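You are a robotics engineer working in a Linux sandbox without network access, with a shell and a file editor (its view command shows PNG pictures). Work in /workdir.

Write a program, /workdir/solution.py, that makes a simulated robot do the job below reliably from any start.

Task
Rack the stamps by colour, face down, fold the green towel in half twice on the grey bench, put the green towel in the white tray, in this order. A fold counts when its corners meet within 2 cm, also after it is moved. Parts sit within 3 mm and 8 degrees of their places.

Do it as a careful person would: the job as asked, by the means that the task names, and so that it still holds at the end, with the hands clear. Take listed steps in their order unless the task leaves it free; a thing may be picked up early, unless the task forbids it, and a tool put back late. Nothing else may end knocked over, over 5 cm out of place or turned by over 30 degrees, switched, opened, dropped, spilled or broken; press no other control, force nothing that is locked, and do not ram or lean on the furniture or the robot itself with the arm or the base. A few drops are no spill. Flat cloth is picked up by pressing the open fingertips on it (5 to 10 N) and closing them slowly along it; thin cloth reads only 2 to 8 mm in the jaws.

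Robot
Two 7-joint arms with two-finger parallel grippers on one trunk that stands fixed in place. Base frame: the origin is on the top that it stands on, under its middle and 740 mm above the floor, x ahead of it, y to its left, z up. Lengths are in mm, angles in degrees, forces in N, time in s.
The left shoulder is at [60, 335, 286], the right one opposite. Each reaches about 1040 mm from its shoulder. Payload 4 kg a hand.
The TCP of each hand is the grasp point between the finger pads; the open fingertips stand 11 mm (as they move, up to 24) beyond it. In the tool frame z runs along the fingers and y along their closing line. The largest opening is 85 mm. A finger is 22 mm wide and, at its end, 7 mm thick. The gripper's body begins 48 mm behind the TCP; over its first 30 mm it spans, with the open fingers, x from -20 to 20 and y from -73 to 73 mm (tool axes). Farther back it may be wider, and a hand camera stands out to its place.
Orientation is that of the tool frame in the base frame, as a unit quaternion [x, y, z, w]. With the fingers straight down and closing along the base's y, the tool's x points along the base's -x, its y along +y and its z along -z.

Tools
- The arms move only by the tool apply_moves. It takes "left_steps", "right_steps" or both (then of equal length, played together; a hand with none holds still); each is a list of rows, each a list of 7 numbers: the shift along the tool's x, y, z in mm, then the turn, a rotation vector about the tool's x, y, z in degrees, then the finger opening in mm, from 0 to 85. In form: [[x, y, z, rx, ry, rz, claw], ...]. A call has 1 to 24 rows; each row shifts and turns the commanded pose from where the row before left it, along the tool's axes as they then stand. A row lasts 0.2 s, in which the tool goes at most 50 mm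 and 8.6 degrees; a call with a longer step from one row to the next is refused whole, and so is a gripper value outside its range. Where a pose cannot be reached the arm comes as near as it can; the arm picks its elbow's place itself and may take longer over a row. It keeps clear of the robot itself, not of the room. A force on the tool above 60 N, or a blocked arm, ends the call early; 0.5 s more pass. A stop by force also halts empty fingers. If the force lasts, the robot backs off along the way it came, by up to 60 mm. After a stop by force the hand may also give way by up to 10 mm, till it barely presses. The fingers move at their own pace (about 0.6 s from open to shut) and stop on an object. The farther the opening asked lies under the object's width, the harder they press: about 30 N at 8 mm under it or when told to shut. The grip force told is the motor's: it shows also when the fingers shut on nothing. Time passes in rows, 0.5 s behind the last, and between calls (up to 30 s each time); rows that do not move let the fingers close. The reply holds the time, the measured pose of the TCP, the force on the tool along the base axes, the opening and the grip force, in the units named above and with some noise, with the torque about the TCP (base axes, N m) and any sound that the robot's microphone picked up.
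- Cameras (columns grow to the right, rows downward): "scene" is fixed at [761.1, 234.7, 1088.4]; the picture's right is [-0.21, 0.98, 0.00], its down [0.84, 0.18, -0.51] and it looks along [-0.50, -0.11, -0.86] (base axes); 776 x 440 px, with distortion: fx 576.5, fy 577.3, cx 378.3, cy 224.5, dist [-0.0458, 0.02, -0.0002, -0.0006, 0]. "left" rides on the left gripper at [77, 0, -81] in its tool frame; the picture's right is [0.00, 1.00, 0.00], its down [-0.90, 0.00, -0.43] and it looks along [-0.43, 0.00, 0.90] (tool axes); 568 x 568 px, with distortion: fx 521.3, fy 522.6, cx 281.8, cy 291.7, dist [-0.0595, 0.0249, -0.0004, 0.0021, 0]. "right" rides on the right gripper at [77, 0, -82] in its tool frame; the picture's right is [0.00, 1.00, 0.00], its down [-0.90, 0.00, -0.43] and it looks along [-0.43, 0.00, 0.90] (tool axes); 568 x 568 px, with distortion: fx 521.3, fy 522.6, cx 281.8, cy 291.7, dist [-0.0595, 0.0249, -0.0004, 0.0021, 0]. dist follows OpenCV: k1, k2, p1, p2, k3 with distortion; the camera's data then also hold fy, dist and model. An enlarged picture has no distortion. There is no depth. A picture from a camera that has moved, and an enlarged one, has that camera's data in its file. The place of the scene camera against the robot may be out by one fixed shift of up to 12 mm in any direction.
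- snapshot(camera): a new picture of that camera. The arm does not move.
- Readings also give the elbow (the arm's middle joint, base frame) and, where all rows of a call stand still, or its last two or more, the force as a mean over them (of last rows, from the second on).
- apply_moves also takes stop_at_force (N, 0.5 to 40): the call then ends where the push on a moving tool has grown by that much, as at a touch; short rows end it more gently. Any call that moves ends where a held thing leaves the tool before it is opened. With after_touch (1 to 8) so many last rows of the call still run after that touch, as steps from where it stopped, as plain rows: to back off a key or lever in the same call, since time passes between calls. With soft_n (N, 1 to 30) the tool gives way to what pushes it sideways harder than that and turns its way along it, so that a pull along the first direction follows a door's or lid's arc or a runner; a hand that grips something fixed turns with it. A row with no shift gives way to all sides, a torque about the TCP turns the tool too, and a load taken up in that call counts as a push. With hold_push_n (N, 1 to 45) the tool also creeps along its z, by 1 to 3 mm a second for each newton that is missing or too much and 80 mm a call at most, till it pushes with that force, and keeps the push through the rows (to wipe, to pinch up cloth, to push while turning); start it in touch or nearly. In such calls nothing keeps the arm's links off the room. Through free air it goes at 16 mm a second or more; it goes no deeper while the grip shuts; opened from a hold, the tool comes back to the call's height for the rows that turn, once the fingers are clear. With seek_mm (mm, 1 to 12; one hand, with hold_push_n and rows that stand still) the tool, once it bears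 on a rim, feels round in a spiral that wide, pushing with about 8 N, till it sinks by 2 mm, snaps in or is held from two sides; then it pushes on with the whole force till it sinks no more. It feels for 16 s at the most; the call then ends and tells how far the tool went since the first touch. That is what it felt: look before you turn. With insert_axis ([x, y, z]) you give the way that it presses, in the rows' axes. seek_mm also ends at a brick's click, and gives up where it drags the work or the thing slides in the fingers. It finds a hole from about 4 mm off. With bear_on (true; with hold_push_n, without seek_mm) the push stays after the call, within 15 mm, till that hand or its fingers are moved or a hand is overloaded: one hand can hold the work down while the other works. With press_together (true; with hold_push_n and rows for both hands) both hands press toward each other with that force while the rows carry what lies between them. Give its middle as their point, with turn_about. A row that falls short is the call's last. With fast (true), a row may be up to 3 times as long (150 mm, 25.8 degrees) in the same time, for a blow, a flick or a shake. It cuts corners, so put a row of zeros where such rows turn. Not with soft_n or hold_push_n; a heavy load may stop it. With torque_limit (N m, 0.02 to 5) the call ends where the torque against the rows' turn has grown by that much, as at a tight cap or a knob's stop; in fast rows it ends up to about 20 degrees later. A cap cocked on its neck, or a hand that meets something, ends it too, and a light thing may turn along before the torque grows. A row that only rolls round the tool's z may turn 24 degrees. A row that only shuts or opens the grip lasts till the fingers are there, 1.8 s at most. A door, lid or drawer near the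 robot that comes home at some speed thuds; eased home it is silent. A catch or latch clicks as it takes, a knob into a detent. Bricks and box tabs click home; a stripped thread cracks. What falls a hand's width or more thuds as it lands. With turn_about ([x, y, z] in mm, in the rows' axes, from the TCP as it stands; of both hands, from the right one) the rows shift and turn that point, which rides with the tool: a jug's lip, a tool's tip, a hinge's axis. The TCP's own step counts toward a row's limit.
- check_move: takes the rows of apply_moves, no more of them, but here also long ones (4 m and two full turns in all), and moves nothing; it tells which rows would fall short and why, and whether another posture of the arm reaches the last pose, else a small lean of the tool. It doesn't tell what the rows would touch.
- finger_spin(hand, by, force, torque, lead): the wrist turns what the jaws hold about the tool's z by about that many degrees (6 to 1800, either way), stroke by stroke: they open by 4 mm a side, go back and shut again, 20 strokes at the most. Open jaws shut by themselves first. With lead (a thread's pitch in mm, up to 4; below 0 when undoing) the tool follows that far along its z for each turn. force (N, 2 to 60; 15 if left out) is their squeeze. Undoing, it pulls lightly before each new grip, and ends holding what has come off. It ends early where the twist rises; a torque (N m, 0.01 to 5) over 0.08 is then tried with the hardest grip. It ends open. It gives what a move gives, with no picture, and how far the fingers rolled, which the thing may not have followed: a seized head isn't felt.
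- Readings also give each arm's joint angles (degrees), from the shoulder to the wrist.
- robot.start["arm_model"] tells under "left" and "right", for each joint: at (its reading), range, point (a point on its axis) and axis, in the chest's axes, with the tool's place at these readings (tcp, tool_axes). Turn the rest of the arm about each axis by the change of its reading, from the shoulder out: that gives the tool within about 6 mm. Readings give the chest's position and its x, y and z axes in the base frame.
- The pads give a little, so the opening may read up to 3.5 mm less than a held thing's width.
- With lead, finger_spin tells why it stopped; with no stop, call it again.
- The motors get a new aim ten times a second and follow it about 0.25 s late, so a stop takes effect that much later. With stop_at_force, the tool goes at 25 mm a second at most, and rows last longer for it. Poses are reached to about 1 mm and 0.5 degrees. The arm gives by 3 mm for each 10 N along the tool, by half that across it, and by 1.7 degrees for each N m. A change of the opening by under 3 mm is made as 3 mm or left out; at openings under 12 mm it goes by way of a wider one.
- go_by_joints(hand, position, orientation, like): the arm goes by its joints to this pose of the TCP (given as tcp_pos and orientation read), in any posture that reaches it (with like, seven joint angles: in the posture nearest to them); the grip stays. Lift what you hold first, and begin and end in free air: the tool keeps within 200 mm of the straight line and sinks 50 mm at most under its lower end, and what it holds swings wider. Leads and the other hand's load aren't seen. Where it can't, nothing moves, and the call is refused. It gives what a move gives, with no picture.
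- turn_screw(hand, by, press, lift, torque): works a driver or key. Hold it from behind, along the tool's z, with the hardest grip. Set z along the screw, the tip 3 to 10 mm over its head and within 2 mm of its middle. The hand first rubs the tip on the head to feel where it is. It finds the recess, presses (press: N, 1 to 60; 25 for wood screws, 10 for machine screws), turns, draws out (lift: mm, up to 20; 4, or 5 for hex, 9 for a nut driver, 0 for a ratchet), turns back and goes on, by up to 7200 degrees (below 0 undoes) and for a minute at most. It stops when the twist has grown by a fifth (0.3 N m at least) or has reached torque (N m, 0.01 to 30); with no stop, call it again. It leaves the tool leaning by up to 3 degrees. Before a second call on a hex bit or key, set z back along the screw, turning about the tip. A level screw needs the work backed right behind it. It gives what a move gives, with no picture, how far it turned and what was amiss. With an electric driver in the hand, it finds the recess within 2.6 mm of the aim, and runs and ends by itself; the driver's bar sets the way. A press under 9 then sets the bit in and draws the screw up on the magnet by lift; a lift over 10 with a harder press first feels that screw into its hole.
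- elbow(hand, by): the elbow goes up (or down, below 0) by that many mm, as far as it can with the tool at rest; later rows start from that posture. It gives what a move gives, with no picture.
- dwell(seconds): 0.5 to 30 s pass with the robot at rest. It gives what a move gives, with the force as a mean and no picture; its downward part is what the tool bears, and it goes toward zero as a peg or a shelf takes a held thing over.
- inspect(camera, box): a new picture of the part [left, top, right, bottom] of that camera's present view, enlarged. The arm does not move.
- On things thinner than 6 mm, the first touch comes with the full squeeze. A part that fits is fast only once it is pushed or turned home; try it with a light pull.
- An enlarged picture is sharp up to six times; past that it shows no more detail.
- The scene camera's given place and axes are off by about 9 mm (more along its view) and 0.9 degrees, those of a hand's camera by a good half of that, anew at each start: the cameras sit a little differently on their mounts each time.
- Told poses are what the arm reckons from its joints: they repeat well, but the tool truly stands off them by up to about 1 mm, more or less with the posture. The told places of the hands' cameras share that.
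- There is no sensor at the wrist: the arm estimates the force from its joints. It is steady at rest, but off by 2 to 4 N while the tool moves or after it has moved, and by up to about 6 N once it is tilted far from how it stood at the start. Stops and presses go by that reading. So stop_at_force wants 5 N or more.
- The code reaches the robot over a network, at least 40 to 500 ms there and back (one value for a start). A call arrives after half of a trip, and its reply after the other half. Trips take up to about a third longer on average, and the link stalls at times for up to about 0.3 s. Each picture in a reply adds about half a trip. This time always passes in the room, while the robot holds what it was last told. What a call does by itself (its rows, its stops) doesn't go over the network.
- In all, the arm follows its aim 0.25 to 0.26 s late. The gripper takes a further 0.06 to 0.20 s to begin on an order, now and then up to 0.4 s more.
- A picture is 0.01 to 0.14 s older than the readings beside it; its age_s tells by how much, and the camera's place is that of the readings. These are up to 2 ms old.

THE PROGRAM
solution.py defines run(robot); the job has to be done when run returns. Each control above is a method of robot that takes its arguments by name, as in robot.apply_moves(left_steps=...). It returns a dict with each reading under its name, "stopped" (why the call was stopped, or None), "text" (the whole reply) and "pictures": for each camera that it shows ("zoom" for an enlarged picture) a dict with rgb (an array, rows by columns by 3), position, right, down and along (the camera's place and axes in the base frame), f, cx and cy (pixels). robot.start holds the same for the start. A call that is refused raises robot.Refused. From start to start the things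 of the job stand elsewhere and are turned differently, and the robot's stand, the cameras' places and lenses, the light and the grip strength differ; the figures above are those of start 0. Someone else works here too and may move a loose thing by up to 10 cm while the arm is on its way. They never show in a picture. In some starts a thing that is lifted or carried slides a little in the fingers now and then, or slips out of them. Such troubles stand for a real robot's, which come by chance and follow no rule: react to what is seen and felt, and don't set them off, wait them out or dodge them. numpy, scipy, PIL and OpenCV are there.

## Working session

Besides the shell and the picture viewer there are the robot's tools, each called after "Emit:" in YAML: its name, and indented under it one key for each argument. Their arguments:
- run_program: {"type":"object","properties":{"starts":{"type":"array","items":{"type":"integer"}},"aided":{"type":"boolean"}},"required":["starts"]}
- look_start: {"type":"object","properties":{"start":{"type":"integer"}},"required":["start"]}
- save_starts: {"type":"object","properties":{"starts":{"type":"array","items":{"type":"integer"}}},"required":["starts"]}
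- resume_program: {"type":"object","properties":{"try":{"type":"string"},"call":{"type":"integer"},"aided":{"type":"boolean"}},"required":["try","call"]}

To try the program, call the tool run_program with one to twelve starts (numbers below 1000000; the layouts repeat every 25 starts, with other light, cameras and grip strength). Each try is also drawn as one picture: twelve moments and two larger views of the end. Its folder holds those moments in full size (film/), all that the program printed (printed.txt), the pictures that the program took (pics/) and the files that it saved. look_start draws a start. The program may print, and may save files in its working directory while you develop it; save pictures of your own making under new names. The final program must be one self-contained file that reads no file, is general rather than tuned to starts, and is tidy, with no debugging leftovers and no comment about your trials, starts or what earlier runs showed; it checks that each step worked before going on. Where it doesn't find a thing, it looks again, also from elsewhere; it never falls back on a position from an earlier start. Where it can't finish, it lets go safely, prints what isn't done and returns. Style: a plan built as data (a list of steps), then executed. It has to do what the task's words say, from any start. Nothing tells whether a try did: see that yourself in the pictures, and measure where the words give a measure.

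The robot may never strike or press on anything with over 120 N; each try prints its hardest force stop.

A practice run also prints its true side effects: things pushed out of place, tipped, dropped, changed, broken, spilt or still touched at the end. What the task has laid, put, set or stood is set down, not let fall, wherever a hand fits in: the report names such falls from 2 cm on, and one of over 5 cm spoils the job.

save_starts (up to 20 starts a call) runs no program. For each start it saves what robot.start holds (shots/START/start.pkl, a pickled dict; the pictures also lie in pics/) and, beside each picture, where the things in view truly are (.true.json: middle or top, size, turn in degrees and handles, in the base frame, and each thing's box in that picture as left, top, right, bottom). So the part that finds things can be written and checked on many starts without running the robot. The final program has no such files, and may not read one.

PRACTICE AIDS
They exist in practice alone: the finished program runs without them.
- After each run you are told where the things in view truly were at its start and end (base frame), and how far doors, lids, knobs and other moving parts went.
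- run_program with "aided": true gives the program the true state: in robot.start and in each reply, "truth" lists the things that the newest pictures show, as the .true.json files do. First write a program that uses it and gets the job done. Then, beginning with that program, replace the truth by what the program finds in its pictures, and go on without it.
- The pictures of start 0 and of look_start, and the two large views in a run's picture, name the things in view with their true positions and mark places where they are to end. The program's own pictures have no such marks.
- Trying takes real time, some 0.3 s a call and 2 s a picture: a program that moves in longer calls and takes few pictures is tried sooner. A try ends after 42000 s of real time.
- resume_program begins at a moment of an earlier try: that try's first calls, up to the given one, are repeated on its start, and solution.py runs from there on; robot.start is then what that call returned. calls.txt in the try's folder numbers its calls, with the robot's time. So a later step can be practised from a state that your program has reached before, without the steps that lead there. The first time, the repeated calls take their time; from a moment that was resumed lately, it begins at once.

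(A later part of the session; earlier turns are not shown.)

View /workdir/view/a.png

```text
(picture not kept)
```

```bash
cd /workdir && wc -l src/*.py && cat src/50_towel.py
```

```text
   60 src/00_head.py
  297 src/05_motion.py
   96 src/10_vision.py
  160 src/20_stampvision.py
  356 src/30_stamps.py
  128 src/40_towelvision.py
  548 src/50_towel.py
   57 src/90_plan.py
 1702 total
# ---------------------------------------------------------------- folding the towel

PINCH_OPENING, PINCH_FORCE, PINCH_DEPTH = 46.0, 9.5, 26.0
CLOTH_RELEASE = 36.0
OVERHANG, DEEP_OVERHANG, CORNER_INSET = 15.0, 25.0, 15.0
DIAGONAL = float(np.hypot(TOWEL_WIDTH, TOWEL_LENGTH))
HANG_HEIGHT = TOWEL_LENGTH
LOOKOUTS = [(300, 150, 0), (300, -100, 0), (180, 150, 0), (330, 300, 0), (300, -250, 0)]


def pinching(place, height, rotation):
    """The pose with the opened fingertips at a height over a place."""
    return Pose(at_height(place, height) - rotation.apply(UP * tip_reach(PINCH_OPENING)), rotation)


def other_than(hand):
    return HANDS[1 - HANDS.index(hand)]


class TowelWork:
    """Spreads the towel, folds it twice and lays it in the tray.

    Edges that have to meet are slid over the bench's front edge and taken by their faces, which leaves them flat."""

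    def __init__(self, arms):
        self.arms = arms
        self.edge = None
        self.place = None
        self.spent = []
        self.twist = {}
        self.front = {}
        self.ends = {}
        self.size = np.array([TOWEL_WIDTH, TOWEL_LENGTH])
        self.layers = 1
        self.spreads = []
        self.smooth = False

    def find_edge(self):
        edges = [find_front_edge(self.arms.look_down("left", (BENCH_HIGH[0] - 45, y, 0), 330)) for y in (-60, 40)]
        if np.ptp(edges) > 4:
            raise Trouble("the bench's front edge is not clearly to be seen")
        self.edge = np.mean(edges)
        log("edge", edges)

    def outline(self, hand):
        return Shape([self.arms.look(hand)], self.arms.grey[hand])

    def survey(self, hand, distance=400, level=CLOTH_LEVEL):
        """The towel's whole outline, from as many places as it takes."""
        arms, views = self.arms, []
        if self.place is None:
            scene = arms.look("scene")
            shape = Shape([scene], bench_grey(scene))
            self.place = shape.points.mean(0) if shape.area > 3000 else LOOKOUTS[0]
        low, high = (180, -250, 0), (400, 330 + 200 * SIDE[hand], 0)
        place = np.clip(self.place, low, high)
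        for elsewhere in LOOKOUTS:
            views.append(arms.look_down(hand, place, distance))
            shape = Shape(views, arms.grey[hand], level)
            if shape.area < 3000:
                place = np.clip(elsewhere, low, high)
                continue
            self.place, before = shape.points.mean(0), place
            if len(shape.cut) > 20:
                place = np.clip(0.6 * shape.cut[len(shape.cut) // 2] + 0.4 * self.place, low, high)
            if length(place - before) < 25 or len(views) > 2:
                return shape
        self.place = None
        raise Trouble("the towel is not to be seen")

    def holds(self, hand):
        return self.arms.grip[hand] == 0 and self.arms.opening(hand) >= 1.0

    def check_hold(self, *hands):
        log("hold", [self.arms.opening(hand) for hand in hands])
        for hand in hands:
            if not self.holds(hand):
                raise Trouble(f"the {hand} hand has no hold of the towel")

    def plan_pinch(self, hand, tip, other=None):
        """How well and with what turn a hand can close across a tip, if may be with its camera on the cloth's side."""
        posts, other, choices = fixed_posts(hand) + self.arms.posts, other or self.arms.pose(other_than(hand)), []
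        for twist, skew, pitch in itertools.product((0, -180), (0, -25, 25, -45, 45), (0, -10, 10, -20, 20)):
            yaw = heading(tip.inward) + 180 + twist + skew
            poses = [pinching(tip.place + PINCH_DEPTH * tip.inward, z, attitude(yaw, pitch)) for z in (0, 55, 110)]
            room = min(min(ease(hand, pose), clearance(pose, PINCH_OPENING, posts) / 3, hand_gap(pose, other) / 2, 8)
                       for pose in poses)
            beyond = max(0, poses[0].position[0] + 22 * abs(towards(yaw)[1]) - self.edge)
            choices.append((room - beyond + twist / 90 - abs(skew) / 15 - abs(pitch) / 5, twist, yaw, pitch))
        return max(choices)

    def pinch(self, hand, tip):
        """Presses the open fingertips on a tip of the towel and closes them; where no fold rises, it takes more."""
        arms = self.arms
        for more in (0, 4, 8, 12):
            _, self.twist[hand], yaw, pitch = self.plan_pinch(hand, tip)
            rotation, above = attitude(yaw, pitch), 10 + abs(pitch) / 5
            arms.travel(hand, pinching(tip.place + PINCH_DEPTH * tip.inward, 130, rotation), PINCH_OPENING + 20)
            seen = [other for other in self.outline(hand).tips() if length(other.place - tip.place) < 35]
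            if not seen:
                raise Trouble("the towel's tip is no longer where it was")
            tip = min(seen, key=lambda other: length(other.place - tip.place) + other.angle / 4)
            log("pinch", hand, tip.place, heading(tip.inward), tip.angle, yaw, pitch, towel())
            spot, opening = tip.place + (PINCH_DEPTH + more) * tip.inward, PINCH_OPENING + 2 * more
            descent = [pinching(spot, height, rotation) for height in (75, 30, above)]
            if min(hand_gap(pose, arms.pose(other_than(hand))) for pose in descent) < 2:
                raise Trouble("the other hand leaves no room at the towel's tip")
            arms.move({hand: descent}, 25, {hand: opening})
            arms.pause()
            log("  level", (rotation.inv() * arms.pose(hand).rotation).as_rotvec(degrees=True), arms.force(hand), arms.reading[hand + "_torque"])
            ramp = np.r_[[opening] * 6, np.arange(opening - 4, 12, -4), 0]
            arms.follow({hand: [Pose(arms.pose(hand).position, rotation)] * len(ramp)}, {hand: ramp},
                        hold_push_n=PINCH_FORCE + float(np.clip(arms.force(hand)[2], -3, 3)))
            log("  shut", (rotation.inv() * arms.pose(hand).rotation).as_rotvec(degrees=True), arms.force(hand), arms.tips(hand) - spot, arms.opening(hand))
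            arms.push({hand: arms.shifted(hand, 30 * UP)}, 15)
            if self.holds(hand) and not arms.reading["stopped"]:
                return
            self.release([hand])
        raise Trouble("the fingers raise no fold in the towel")

    def release(self, hands, away=0.0, opening=CLOTH_RELEASE, rise=12):
        """Opens the fingers, draws them away from the cloth while it sinks off them, and rises clear of it."""
        arms = self.arms
        arms.set_grip({hand: opening for hand in hands})
        arms.move({hand: arms.shifted(hand, away + rise * UP) for hand in hands}, 8)
        arms.move({hand: arms.shifted(hand, 110 * UP) for hand in hands}, 25)

    def yaw(self, hand):
        """The yaw in which a hand closes along x. Without twist, its camera is on the other hand's side."""
        return 90 * SIDE[hand] + self.twist[hand]

    def lean(self, hand):
        """With their cameras twisted outwards the hands can work close together, if their wrists lean apart."""
        return 8 * SIDE[hand] if self.twist[hand] else 0

    def carry(self, span, stations, step=20):
        """Moves both hands, span apart, through stations.

        Each gives their middle, the turn of their line, and either one lean ahead or the leans of each hand."""
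        def pose(hand, middle, turn, *leans):
            lean = leans[HANDS.index(hand)] if len(leans) > 1 else (leans[0], 0)
            return tips_at(np.array(middle) + SIDE[hand] * span / 2 * towards(90 + turn),
                           self.yaw(hand) + turn, lean)

        self.arms.move({hand: [pose(hand, *station) for station in stations] for hand in HANDS}, step)
        self.check_hold(*HANDS)

    def span(self):
        return length((self.arms.tips("left") - self.arms.tips("right"))[:2])

    def middle(self, hands=HANDS):
        return np.mean([self.arms.tips(hand) for hand in hands], 0)

    def stretch(self, span, hands):
        """Draws the hands apart to a span, or till the cloth between them is taut."""
        arms, more = self.arms, span - self.span()
        line = unit((arms.tips("left") - arms.tips("right")) * (1, 1, 0))
        if more > 0:
            arms.push({hand: arms.shifted(hand, SIDE[hand] * more / len(hands) * line) for hand in hands}, 4,
                      stop_at_force=7)
        log("stretched", round(span - more), self.span(), arms.force("left"), arms.force("right"))
        self.check_hold(*HANDS)

    def take_corner(self):
        """Takes the flattest and squarest corner with the right hand; one that has not served before goes first."""
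        self.arms.rest("left")
        shape = self.survey("right")

        def merit(tip):
            awkward = 8 * max(0, 5 - self.plan_pinch("right", tip)[0]) + max(0, 110 - tip.place[0]) / 2
            spent = 40 * sum(length(tip.place[:2] - place[:2]) < 60 for place in self.spent[-3:])
            log("  tip", tip.place, round(shape.flaws(tip.place)), round(awkward), spent)
            return -shape.flaws(tip.place) - awkward - spent

        tip = max(shape.tips(), key=merit, default=None)
        if tip is None:
            raise Trouble("no corner of the towel is to be seen")
        self.spent.append(tip.place)
        self.pinch("right", tip)

    def trail(self):
        """Hangs the towel from the right hand and trails it along the bench; gives the tip that comes last."""
        arms = self.arms
        x, yaw = self.edge - 145, self.yaw("right")
        self.place = np.array([x, -40, 0])
        position, rotation = arms.pose("right")
        arms.move({"right": Pose(np.array([x + 20, position[1] / 2 + 90, 220]), rotation)})
        arms.move({"right": tips_at((x, 300, DIAGONAL - 20), yaw, (0, -45))}, 30)
        self.check_hold("right")
        arms.move({"right": [tips_at((x, 110, 370), yaw, (10, -20)), tips_at((x, -210, 70), yaw, (12, 5)),
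                             tips_at((x, -275, 25), yaw, (10, 8))]}, 25)
        shape, held = Shape([arms.look_down("left", (x, 90, 0), 380)], arms.grey["left"]), arms.tips("right")
        tail = max(shape.tips(), key=lambda tip: length(tip.place - held) - tip.angle / 2, default=None)
        if tail is None:
            raise Trouble("the towel does not trail out")
        log("kite", tail.place, length(tail.place - held), tail.angle, shape.flaws(tail.place), towel())
        return tail

    def take_diagonal(self):
        """The left hand takes the trailing corner. If that is not the opposite one, the right hand changes to it."""
        for _ in range(5):
            tail = self.trail()
            if length(tail.place - self.arms.tips("right")) > TOWEL_LENGTH - 5:
                return self.pinch("left", tail)
            self.release(["right"], -15 * LEFT)
            self.arms.rest("left")
            self.pinch("right", tail)
        raise Trouble("the towel does not hang open")

    def next_corner(self, shape, hand):
        """Of the towel laid down from its diagonal, the free corner that comes first along the hem from a hand."""
        held = self.arms.tips(hand)
        tips = [tip for tip in shape.tips() if tip.place[0] > held[0] + 60 and length(tip.place - held) > 120]
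        if not tips:
            raise Trouble("no free corner of the towel is to be seen")
        return max(tips, key=lambda tip: SIDE[hand] * heading(tip.place - held) - tip.angle / 4)

    def lean_away(self, hand, tip):
        """Leans a hand about its fingertips, so that it leaves the other one room at a tip.

        The right one leans less to its side, where its elbow would swing to the wall."""
        def leaning(lean):
            return tips_at(self.arms.tips(hand), self.yaw(hand), lean)

        def merit(lean):
            room = min(ease(hand, leaning(lean)), clearance(leaning(lean), 0, fixed_posts(hand) + self.arms.posts), 3)
            return 3 * room + self.plan_pinch(other_than(hand), tip, leaning(lean))[0]

        leans = {"left": [(25, 20), (25, 10), (35, 25), (25, 0)], "right": [(38, -10), (45, -15), (38, 0), (25, 0)]}
        log("  lean", [round(merit(lean)) for lean in leans[hand]])
        self.arms.move({hand: leaning(max(leans[hand], key=merit))})

    def take_short_side(self):
        """Lays the towel down from its diagonal. The hand farther from the upper layer's free corner changes to it."""
        arms, taut = self.arms, DIAGONAL - 2 * PINCH_DEPTH
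        self.carry(min(self.span(), taut) - 10, [((300, 0, 200), 0, 25), ((260, 30, 290), 0, 40)], 30)
        self.stretch(taut, HANDS)
        self.carry(self.span() - 8, [((self.edge + 50, 70, 260), 0, 0), ((self.edge + 50, 70, 140), 0, 0),
                                     ((self.edge - 135, 70, 115), 1, 20), ((self.edge - 230, 70, 20), 2, 25)])
        self.place = np.array([self.edge - 100, 70, 0])
        shape = Shape([arms.look_closely(self.place, 190)], arms.grey["scene"])

        def on_top(hand):
            corner = self.next_corner(shape, hand).place
            too_far = length(corner - arms.tips(hand)) > TOWEL_WIDTH + 25
            log("  top", hand, corner, too_far, shape.hem_strength(corner, -SIDE[hand] * np.arange(105, 156, 2)))
            return not too_far, shape.hem_strength(corner, -SIDE[hand] * np.arange(105, 156, 2))

        keeper = max(HANDS, key=on_top) if self.span() > TOWEL_LENGTH - 15 else "right"
        taker = other_than(keeper)
        self.spent += [arms.tips(hand) for hand in HANDS]
        self.release([taker], 10 * AHEAD)
        tip = self.next_corner(Shape([arms.look_down(taker, self.place, 380)], arms.grey[taker]), keeper)
        log("triangle", keeper, tip.place, length(tip.place - arms.tips(keeper)), towel())
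        if not 160 < length(tip.place - arms.tips(keeper)) < TOWEL_WIDTH + 10:
            raise Trouble("the towel's short side does not lie free")
        self.lean_away(keeper, tip)
        self.pinch(taker, tip)
        arms.move({hand: arms.shifted(hand, 100 * UP) for hand in HANDS}, 30)
        self.stretch(TOWEL_WIDTH - 55, [taker])
        if self.span() < TOWEL_WIDTH - 110:
            raise Trouble("the towel's short side does not come free")
        self.twist = {hand: self.twist[hand] + 20 * SIDE[hand] for hand in HANDS}
        self.carry(self.span() - 3, [((350, 80, 280), 0, 20)], 30)
        self.spreads.append(0)

    def spread(self):
        """Hangs the towel from a short side and draws it over the bench's edge, so that the other one lies flat.

        Held by its faces, as it is after the first time, it hangs lower than from pinches and is drawn farther."""
        self.check_hold(*HANDS)
        span, edge = self.span(), self.edge
        drawn = [(250, 225, 25), (150, 230, 30)] if self.spreads[-1] else [(250, 175, 25), (170, 175, 30)]
        for step, stations in ((30, [(edge - 50, HANG_HEIGHT + 5, 15)]),
                               (25, [(edge + 30, HANG_HEIGHT + 5, 0), (edge + 30, HANG_HEIGHT - 75, 0),
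< truncated lines 286-299 >
...ed on it, till their middle is at a goal."""
        arms, opening, behind = self.arms, 16, 27 + max(goal[0] - self.edge, OVERHANG)
        middle, side = (corners["left"] + corners["right"]) / 2, corners["left"] - corners["right"]

        def on(hand, part, z):
            turn = (1 - part) * (heading(side) - 90)
            place = (middle + part * (at_height(goal, 0) - middle) - behind * towards(turn)
                     + SIDE[hand] * (length(side) / 2 - 25) * towards(turn + 90))
            return tips_at(place + z * UP, self.yaw(hand) + turn, (0, self.lean(hand)), opening)

        for hand in reversed(HANDS):
            if arms.miss(hand, on(hand, 0, 90)) > 30:
                above = on(hand, 0, 110)
                arms.travel(hand, Pose(above.position + 50 * SIDE[hand] * LEFT, above.rotation), opening)
        level = 1 + CLOTH_LEVEL * self.layers
        arms.move({hand: [on(hand, 0, z) for z in (40, level + 8, level)] for hand in HANDS})
        offset = float(np.clip(max(arms.force(hand)[2] for hand in HANDS), 0, 3))
        rows = 3 + int(max(length(on(hand, 1, 0).position - on(hand, 0, 0).position) for hand in HANDS) / 10)
        parts = np.r_[[0] * 4, np.linspace(0, 1, min(rows, 19)), 1]
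        log("  press", [(arms.tips(hand)[2].round(1), arms.force(hand)[2]) for hand in HANDS])
        arms.follow({hand: [on(hand, part, level) for part in parts] for hand in HANDS}, hold_push_n=7 + offset)
        log("  pressed", [(arms.tips(hand)[2].round(1), arms.force(hand)[2]) for hand in HANDS])
        arms.move({hand: on(hand, 1, 100) for hand in HANDS}, 25)

    def slide_out(self, y, overhang):
        """Slides the towel's front side just over the bench's edge; tells along y where to take its corners.

        Few layers droop soon, and then look shorter from above."""
        corners, least = self.front, min(overhang, 10 + 5 * self.layers) - 7
        half = length(corners["left"] - corners["right"]) / 2
        for _ in range(4):
            self.slide(corners, (self.edge + overhang, y))
            corners = {hand: self.outline(hand).front_corner(SIDE[hand], (self.edge, y + SIDE[hand] * half))
                       for hand in HANDS}
            y = (corners["left"][1] + corners["right"][1]) / 2
            log("slid", corners, towel())
            if all(least < corner[0] - self.edge < overhang + 7 for corner in corners.values()):
                return {hand: corners[hand][1] - CORNER_INSET * SIDE[hand] for hand in HANDS}
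        raise Trouble("the towel did not slide to the bench's edge")

    def take_faces(self, places, leans=None):
        """Takes the cloth that sticks out over the bench's edge by its faces; the lower finger sweeps it up."""
        arms, tilt, wide = self.arms, 50, 48
        across = np.array([-np.cos(np.radians(tilt)), 0, np.sin(np.radians(tilt))])

        def lower_tip_at(hand, out, z, opening):
            lean = leans[HANDS.index(hand)] if leans else self.lean(hand)
            place = (self.edge + out + 11 * np.sin(np.radians(abs(lean))), places[hand], z)
            return tips_at(place + across * opening / 2, self.yaw(hand), (tilt - max(z - 3, 0) / 4, lean), opening)

        def go(step, *stations):
            arms.move({hand: [lower_tip_at(hand, *station) for station in stations] for hand in HANDS}, step,
                      dict.fromkeys(HANDS, [station[2] for station in stations]))

        go(35, (28, 60, wide), (28, -8, wide), (0, -24, wide))
        go(20, (0, -15, wide), (4, -7, wide), (0, -4, wide), (0, 0, wide), (0, 2, 30), (0, 3, 12), (0, 3, 0), (0, 3, 0))
        arms.pause()
        log("face", [(arms.force(hand), arms.opening(hand)) for hand in HANDS])
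        if not all(map(self.holds, HANDS)):
            go(15, (0, 3, 12), (0, 2, 30), (0, 0, wide), (28, -4, wide), (28, 60, wide))
            raise Trouble("the fingers missed the towel's edge")

    def find_side(self):
        """Notes the corners of the short side that faces the bench's edge, and whether that side lies smooth."""
        self.arms.rest("left")
        shape = self.survey("right", 430)

        def misfit(pair):
            right, left = (tip.place for tip in pair)
            lack, angles = TOWEL_WIDTH - length(left - right), [shape.around(tip.place, 50)[0] for tip in pair]
            return max(lack / 120, -lack / 20, abs(heading(left - right) - 90) / 35,
                       shape.crookedness(right, left) / 29, np.abs(np.subtract(angles, 95)).max() / 40)

        facing = [tip for tip in shape.tips() if tip.inward @ AHEAD < 0]
        pair = min(itertools.permutations(facing, 2), key=misfit, default=None)
        log("hem", pair and [misfit(pair), pair[0].place, pair[1].place, shape.crookedness(pair[0].place, pair[1].place), [shape.around(t.place, 50)[0] for t in pair]], towel())
        if pair is None or misfit(pair) > 1:
            raise Trouble("the towel does not lie flat")
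        right, left = (shape.corner(-tip.inward, tip.place) for tip in pair)
        self.smooth = (abs(length(left - right) - TOWEL_WIDTH) < 18 and shape.crookedness(right, left) < 15
                       and self.is_sharp(shape, right) and self.is_sharp(shape, left))
        self.twist = dict.fromkeys(HANDS, 0 if self.smooth else -180)
        ahead = np.cross(unit(left - right), UP)
        self.front = {"left": shape.on_hem(left, ahead), "right": shape.on_hem(right, ahead)}

    def find_hem(self):
        """Finds the flat side. Where it may hang over the bench's edge unseen, the towel is slid back first."""
        self.layers = 1
        for _ in range(3):
            self.find_side()
            if max(corner[0] for corner in self.front.values()) < self.edge - 2:
                break
            self.slide(self.front, (self.edge - 55, 45))
        else:
            raise Trouble("the towel hangs over the bench's edge")
        if not self.smooth and self.spreads[-1] >= 4:
            raise Trouble("the towel does not come smooth")

    def take_hem(self):
        """Hangs the towel from the side that faces the bench's edge. A pull along it opens rolled corners."""
        self.take_faces(self.slide_out(30, OVERHANG if self.smooth else OVERHANG + 3))
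        y = self.middle()[1]
        self.carry(self.span() + 3, [((self.edge - 20, y, 80), 0, 30)], 30)
        if self.smooth:
            self.size = np.array([1, TOWEL_LENGTH / TOWEL_WIDTH]) * length(self.front["left"] - self.front["right"])
        else:
            self.stretch(TOWEL_WIDTH - 15, HANDS)
        self.carry(self.span(), [((350, y, 240), 0, 20), self.quarter_turn()[0]], 30)

    def quarter_turn(self):
        """The stations by which the hanging towel turns from facing the bench's edge to standing across it."""
        x = self.edge - 3 - self.size[0] / 2
        return [((340, 70, HANG_HEIGHT), 0, (20, -5), (15, 0)), ((x + 15, 100, HANG_HEIGHT), -30, (12, 0), (10, 0)),
                ((x + 10, 135, HANG_HEIGHT), -60, (6, 0), (3, -5)), ((x, 170, HANG_HEIGHT), -90, (5, 0), (0, -20))]

    def find_ends(self, turn):
        """Notes the corners that lie ahead of the hands, whose line is turned so far from the bench's edge.

        Tells whether both lie out flat."""
        ahead, aside, sharp = towards(180 + turn), towards(90 + turn), []
        for hand in HANDS:
            shape = self.outline(hand)
            self.ends[hand] = shape.corner(ahead + SIDE[hand] * aside, self.arms.tips(hand) + 90 * ahead)
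            sharp.append(self.is_sharp(shape, self.ends[hand]))
        log("ends", self.ends, length(self.ends["left"] - self.ends["right"]), towel())
        return all(sharp)

    def lay_half(self):
        """Lays the lower half of the hanging towel down along the bench's edge."""
        if not self.smooth:
            raise Trouble("the towel's side was not smooth when it was taken")
        span, (*turning, across) = self.span(), self.quarter_turn()
        x = across[0][0]
        self.carry(span, turning, 30)
        for _ in range(3):
            self.carry(span, [across, ((x, -30, 290), -90, (0, 0), (0, 10)), ((x, -95, 175), -90, (0, 0), (0, 15)),
                                  ((x, 0, 115), -90, (0, -14), (3, -14))])
            if not self.find_ends(-90):
                raise Trouble("a corner of the towel is rolled up")
            hem = self.ends["left"] - self.ends["right"]
            if abs(length(hem) - self.size[0]) < 10 and abs(heading(hem)) < 7:
                return
        raise Trouble("the towel does not lie down straight")

    def hang_up(self):
        """Lifts the towel again and turns it back, so that it can be spread and taken by its other end."""
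        if self.spreads[-1] >= 5 or not all(map(self.holds, HANDS)):
            return self.let_go()
        turn = heading(self.arms.tips("left") - self.arms.tips("right")) - 90
        self.carry(self.span(), [station for station in self.quarter_turn()[::-1] if station[1] > turn - 10], 25)

    def lay_onto(self, span, stations, drift):
        """Lays the held corners on the lying ones, allowing for their drift as they slip off the fingers.

        Stations tell how far short of the aim and how high the hands are, and their leans."""
        left, right = (self.ends[hand] - at_height(drift, 0) for hand in HANDS)
        middle, ahead, turn = (left + right) / 2, np.cross(UP, unit(left - right)), heading(left - right) - 90
        self.carry(span, [(middle - short * ahead + z * UP, turn, *leans) for short, z, *leans in stations], 15)
        self.release(HANDS, 22 * ahead, 20, -2)
        self.place = middle - 60 * ahead

    def check_fold(self, crease, size):
        """Makes sure of a fold whose crease faces a direction, and notes the front corners."""
        self.arms.rest("left")
        shape = self.survey("right", 150 + size[0])
        log("fold", towel())
        if not shape.is_folded(crease, size):
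            raise Trouble("the towel's corners do not meet")
        self.front = {hand: shape.corner(AHEAD + SIDE[hand] * LEFT) for hand in HANDS}
        self.layers = round(self.size.prod() / size.prod())

    def fold_once(self):
        """Brings the held side back onto the other, on a shallow slope that keeps the upper layer drawn."""
        descent = [(105, 95, 0)] + [(short, z, (0, 0), (0, 5)) for short, z in ((55, 45), (20, 16), (0, 9))]
        self.lay_onto(self.span(), descent, (1, 21))

    def check_first_fold(self):
        self.check_fold(-LEFT, self.size / (1, 2))

    def fold_twice(self):
        """Takes both layers at the front end and lays it on the other end."""
        arms, self.twist = self.arms, dict.fromkeys(HANDS, -180)
        self.take_faces(self.slide_out(self.place[1], OVERHANG))
        span, start = self.span() + 2, at_height(self.middle(), 0)
        arc = ((-20, 45, 35, 8), (-70, 100, 15, 8), (-128, 120, 0, 8), (-184, 100, -5, 3))
        self.carry(span, [(start + (x, 0, z), 0, (tilt, lean), (tilt, -8)) for x, z, tilt, lean in arc], 15)
        self.find_ends(0)
        descent = [(70, 100, (-5, 3), (-5, -9)), (25, 55, (0, -1), (2, -9)), (0, 14, (6, -3), (8, -9))]
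        self.lay_onto(span, descent, (-26, -1))
        arms.move({hand: arms.shifted(hand, (130, 100 * SIDE[hand], 0)) for hand in HANDS})

    def check_second_fold(self):
        self.check_fold(AHEAD, self.size[::-1] / 2)

    def locate_tray(self):
        guess = find_tray(self.arms.look("scene"))
        places = [(x, y, 0) for y in (530, 440, 620) for x in (250, 170, 330)]
        for place in ([guess[0]] if guess else []) + places:
            tray = find_tray(self.arms.look_down("left", np.maximum(place, 170 * AHEAD), 470))
            log("tray", guess, tray)
            if tray:
                return tray
        raise Trouble("the tray is not to be seen")

    def put_in_tray(self):
        """Takes the folded towel by both ends of its last crease, hangs it into the tray and lays it down there."""
        arms, leans = self.arms, (0, -30)
        places = self.slide_out(self.place[1], DEEP_OVERHANG)
        arms.move({hand: arms.shifted(hand, (0, 100 * SIDE[hand], 30)) for hand in HANDS})
        waiting = arms.pose("left")
        tray, turn = self.locate_tray()
        arms.travel("left", waiting, 48)
        self.take_faces({hand: places[hand] - inset * SIDE[hand] for hand, inset in zip(HANDS, (10, 15))}, leans)
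        hanging, along = self.size[0] / 2 - DEEP_OVERHANG, towards(turn)

        def arc(foot, turn):
            """From hanging over a place to lying on from it, always drawn a little."""
            way = [(0, hanging + 55)] + [(hanging * towards(angle)[1] + angle / 3, hanging * towards(angle)[0])
                                         for angle in (0, 25, 50, 75, 82)]
            return [(foot + ahead * towards(turn) + z * UP, turn, *((23, lean) for lean in leans)) for ahead, z in way]

        up = arc(at_height(self.middle(), 0) - (hanging + 20) * AHEAD, 0)[::-1]
        down = arc(at_height(tray, TRAY_FLOOR) - (self.size[0] / 2 - 48) * along, turn)
        past_shoulder = (at_height(SHOULDER["left"] + 205 * AHEAD, down[0][0][2]), *down[0][1:])
        span = self.span() + 1
        for stations in (up, [past_shoulder, down[0]], down[1:4], down[4:]):
            self.carry(span, stations)
            log("way", arms.tips("left"), arms.tips("right"), stations[-1][0])
        self.release(HANDS, 18 * along, 20, 0)
        self.place = tray
        arms.move({"right": arms.shifted("right", (0, -400, 30))})
        arms.rest("right")

    def check_tray(self):
        """Makes sure that the towel lies inside the tray, still folded, and takes the hand away."""
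        tray, turn = self.locate_tray()
        shape = self.survey("left", 350, TRAY_FLOOR + 2 * CLOTH_LEVEL)
        if (np.abs((shape.points - tray) @ np.c_[towards(turn), towards(turn + 90)]) > TRAY_SIZE / 2).any():
            raise Trouble("the towel does not lie inside the tray")
        log("fold", towel())
        if not shape.is_folded(towards(turn), self.size[::-1] / 2):
            raise Trouble("the towel's corners no longer meet")
        self.arms.travel("left", tips_at((self.edge, 200, 250), 135))

    def let_go(self):
        """Lays down over the bench whatever the hands hold of the towel, and takes them away."""
        arms = self.arms
        holding = [hand for hand in HANDS if self.holds(hand)]
        for hand in HANDS:
            if hand not in holding:
                arms.rest(hand)
        if holding:
            middle = self.middle(holding)
            goal = np.clip(middle, (250, -100, 20), (self.edge - 100, 250, 20))
            arms.push({hand: [arms.shifted(hand, at_height(goal, z) - middle) for z in (max(middle[2], 20), 20)]
                       for hand in holding}, 25)
            self.spent += [arms.tips(hand) for hand in holding]
            self.release(holding)
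        for hand in holding:
            arms.rest(hand)
```

```bash
cd /workdir && cat src/90_plan.py && cat x2.py && cat mk.sh && cat resume.py && cat lv.sh && cat layers.py && cat x1.py exp.py
```

```text
# ---------------------------------------------------------------- the plan

# After trouble in a step its recovery runs, and the plan goes on from the step whose action is its fallback.
Step = namedtuple("Step", "aim action recovery fallback tries")


def make_plan(arms):
    stamps, towel = StampWork(arms), TowelWork(arms)
    return [
        Step("find the rack", stamps.find_rack, arms.pause, stamps.find_rack, 3),
        Step("rack the stamps by colour, face down", stamps.rack_all, stamps.let_go, stamps.rack_all, 10),
        Step("check the rack", stamps.check_rack, stamps.raise_fallen, stamps.rack_all, 4),
        Step("find the bench's front edge", towel.find_edge, arms.pause, towel.find_edge, 3),
        Step("bring in the right hand", stamps.hand_over, arms.pause, stamps.hand_over, 3),
        Step("take the towel by a corner", towel.take_corner, towel.let_go, towel.take_corner, 10),
        Step("take the opposite corner", towel.take_diagonal, towel.let_go, towel.take_corner, 10),
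        Step("take the towel by a short side", towel.take_short_side, towel.let_go, towel.take_corner, 12),
        Step("spread the towel", towel.spread, towel.let_go, towel.take_corner, 10),
        Step("find the towel's flat side", towel.find_hem, towel.let_go, towel.take_corner, 12),
        Step("take the towel's flat side", towel.take_hem, towel.let_go, towel.find_hem, 12),
        Step("lay half of the towel down", towel.lay_half, towel.hang_up, towel.spread, 16),
        Step("fold the towel in half", towel.fold_once, towel.let_go, towel.take_corner, 5),
        Step("check the first fold", towel.check_first_fold, towel.let_go, towel.take_corner, 5),
        Step("fold the towel in half again", towel.fold_twice, towel.let_go, towel.check_first_fold, 6),
        Step("check the second fold", towel.check_second_fold, towel.let_go, towel.take_corner, 4),
        Step("put the towel in the tray", towel.put_in_tray, towel.let_go, towel.check_second_fold, 5),
        Step("check the towel in the tray", towel.check_tray, towel.let_go, towel.check_tray, 2),
    ]


def execute(plan, troubles, at=0):
    """Works through a plan; gives the steps that are not done."""
    failures = [0] * len(plan)
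    while at < len(plan):
        step = plan[at]
        mark(at, plan)  #dev
        try:
            step.action()
            at += 1
        except troubles as trouble:
            print(f"{step.aim}: {trouble}")
            log("TROUBLE", step.aim, trouble)
            try:
                step.recovery()
            except troubles as further:
                print(f"while letting go: {further}")
                log("TROUBLE2", further)
            failures[at] += 1
            if failures[at] >= step.tries:
                break
            at = [other.action for other in plan].index(step.fallback)
    return plan[at:]


def run(robot):
    for step in execute(make_plan(Arms(robot)), (Trouble, robot.Refused, ValueError, IndexError)):
        print("not done:", step.aim)
ONCE = 1
def prepare(robot, arms, plan):
    t = owners(plan)["TowelWork"]; q = t.quarter_turn(); t.quarter_turn = lambda: q[-1:] * 2; t.lay_half()
    def see(tag):
        for h in HANDS: arms.look(h)
        log("see", tag, arms.tips("left").round(), towel())
    def release(hands, away, opening, rise):
        ahead = unit(away); see("down"); arms.set_grip(dict.fromkeys(HANDS, 20)); see("open")
        for k in range(3):
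            arms.move({h: arms.shifted(h, 7.3 * ahead - 0.7 * UP) for h in HANDS}, 8); see("moved")
        arms.move({h: arms.shifted(h, 110 * UP) for h in HANDS}, 25); see("up")
    t.release = release; t.fold_once()
    raise KeyboardInterrupt
#!/bin/bash
# development build: sources + spy + experiment
cd /workdir; (for f in src/[0-9]*.py dbg.py ${1:-exp.py}; do cat $f; echo; echo; done) > solution.py; python3 -m py_compile solution.py
# resume.py RUN STEP [k]: builds solution.py to go on from the k-th (default first) beginning of STEP in RUN
import sys,pickle,subprocess
d=pickle.load(open(f'/workdir/runs/{sys.argv[1]}/shots.pkl','rb')); m=[x for x in d['marks'] if x[1]==int(sys.argv[2])][int(sys.argv[3]) if len(sys.argv)>3 else 0]
open('/workdir/_state.py','w').write(f'RESUME = {m!r}\n'); import os; subprocess.run(['/workdir/mk.sh','_state.py '+os.environ.get('X','')+' exp.py']); print('call',m[0])
#!/bin/bash
# lv.sh RUNPREFIX pattern [width]: terse log lines
for f in /workdir/runs/$1*/log.txt; do echo "== ${f:14:12}"; grep -E "\] +($2|TROUBLE|CRASH|NOT DONE)" $f | sed -E 's/np.int64//g; s/[()]//g; s/ +/ /g; s/([0-9]{2})\.[0-9]*/\1/g; s/([0-9]\.[0-9])[0-9]+/\1/g; s/^\[([0-9]+) [^]]*\]/\1/; s/ ?, 0\. ?\]/]/g; s/\[ /[/g; s/ ,/,/g; s/, /,/g'"; s/'left': //; s/'right': //" | cut -c1-${3:-170}; done
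# offsets of corners from the bottom back one; stages by order of log lines
import glob,re,sys,json,numpy as np
R=[]; fmt=lambda r:' |'.join(' '.join(f'{v:3.0f}' for v in r[k:k+3]) for k in range(0,len(r),3))
for f in sorted(sum((glob.glob(f'/workdir/runs/{p}*/log.txt') for p in sys.argv[1:]),[])):
    ev=[(m.group(1),np.array(json.loads(m.group(2)),float)) for l in open(f) for m in [re.search(r'\] (fold|ends|slid|hem) .*T(\[\[.*\]\])',l)] if m]
    s=''.join(k[0] for k,_ in ev); m=list(re.finditer(r'(e)(f)s*(s)e(f)(?:s+(f))?',s))
    if not m: continue
    E,a,sl,b,c=[ev[m[-1].start(g)][1] if m[-1].group(g) else np.full((4,3),np.nan) for g in range(1,6)]
    lo=[i for i in range(4) if E[i,2]<60]; hi=[i for i in range(4) if i not in lo]
    o=[min(lo,key=lambda i:E[i,0]),min(hi,key=lambda i:E[i,0]),max(hi,key=lambda i:E[i,0]),max(lo,key=lambda i:E[i,0])]
    a,sl,b,c=a[o],sl[o],b[o],c[o]; sp=lambda p:np.linalg.norm(p[:,None]-p,axis=2).max()
    r=np.r_[a[1]-a[0],a[2]-a[3],sl[2]-sl[3],(b[1:]-b[0]).ravel(),(c[1:]-c[0]).ravel(),sp(b),sp(c),sp(c[:,:2])]; R.append(r)
    print(f[23:-8].rjust(3),fmt(r))
print('    f1 back     | f1 front   | slid front | f2 L2      | L3         | L4         | tray L2    | L3         | L4         | f2 tray 2D')
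print('avg',fmt(np.nanmean(R,0))); print('sd ',fmt(np.nanstd(R,0)))
CYCLES = 5
def run(robot):
    import traceback
    robot = Spy(robot); arms = Arms(robot); plan = make_plan(arms); at = 0
    if "RESUME" in globals():
        robot.n, at, state = RESUME; arms.reading = robot.dwell(seconds=0.5)
        for k, d in _pickle.loads(state).items(): vars(owners(plan)[k]).update(d)
    try:
        if "prepare" in globals(): prepare(robot, arms, plan)
        if "ONCE" in globals(): plan = [s._replace(tries=1) if k > 4 else s for k, s in enumerate(plan)]
        for step in execute(plan, (Trouble, robot.Refused, ValueError, IndexError), at)[:1]: log("NOT DONE", step.aim)
    except KeyboardInterrupt: log("CUT")
    except Exception: log("CRASH", traceback.format_exc()[-700:])
    finally: robot.save(mount=arms.mount, grey=arms.grey, marks=MARKS)
```

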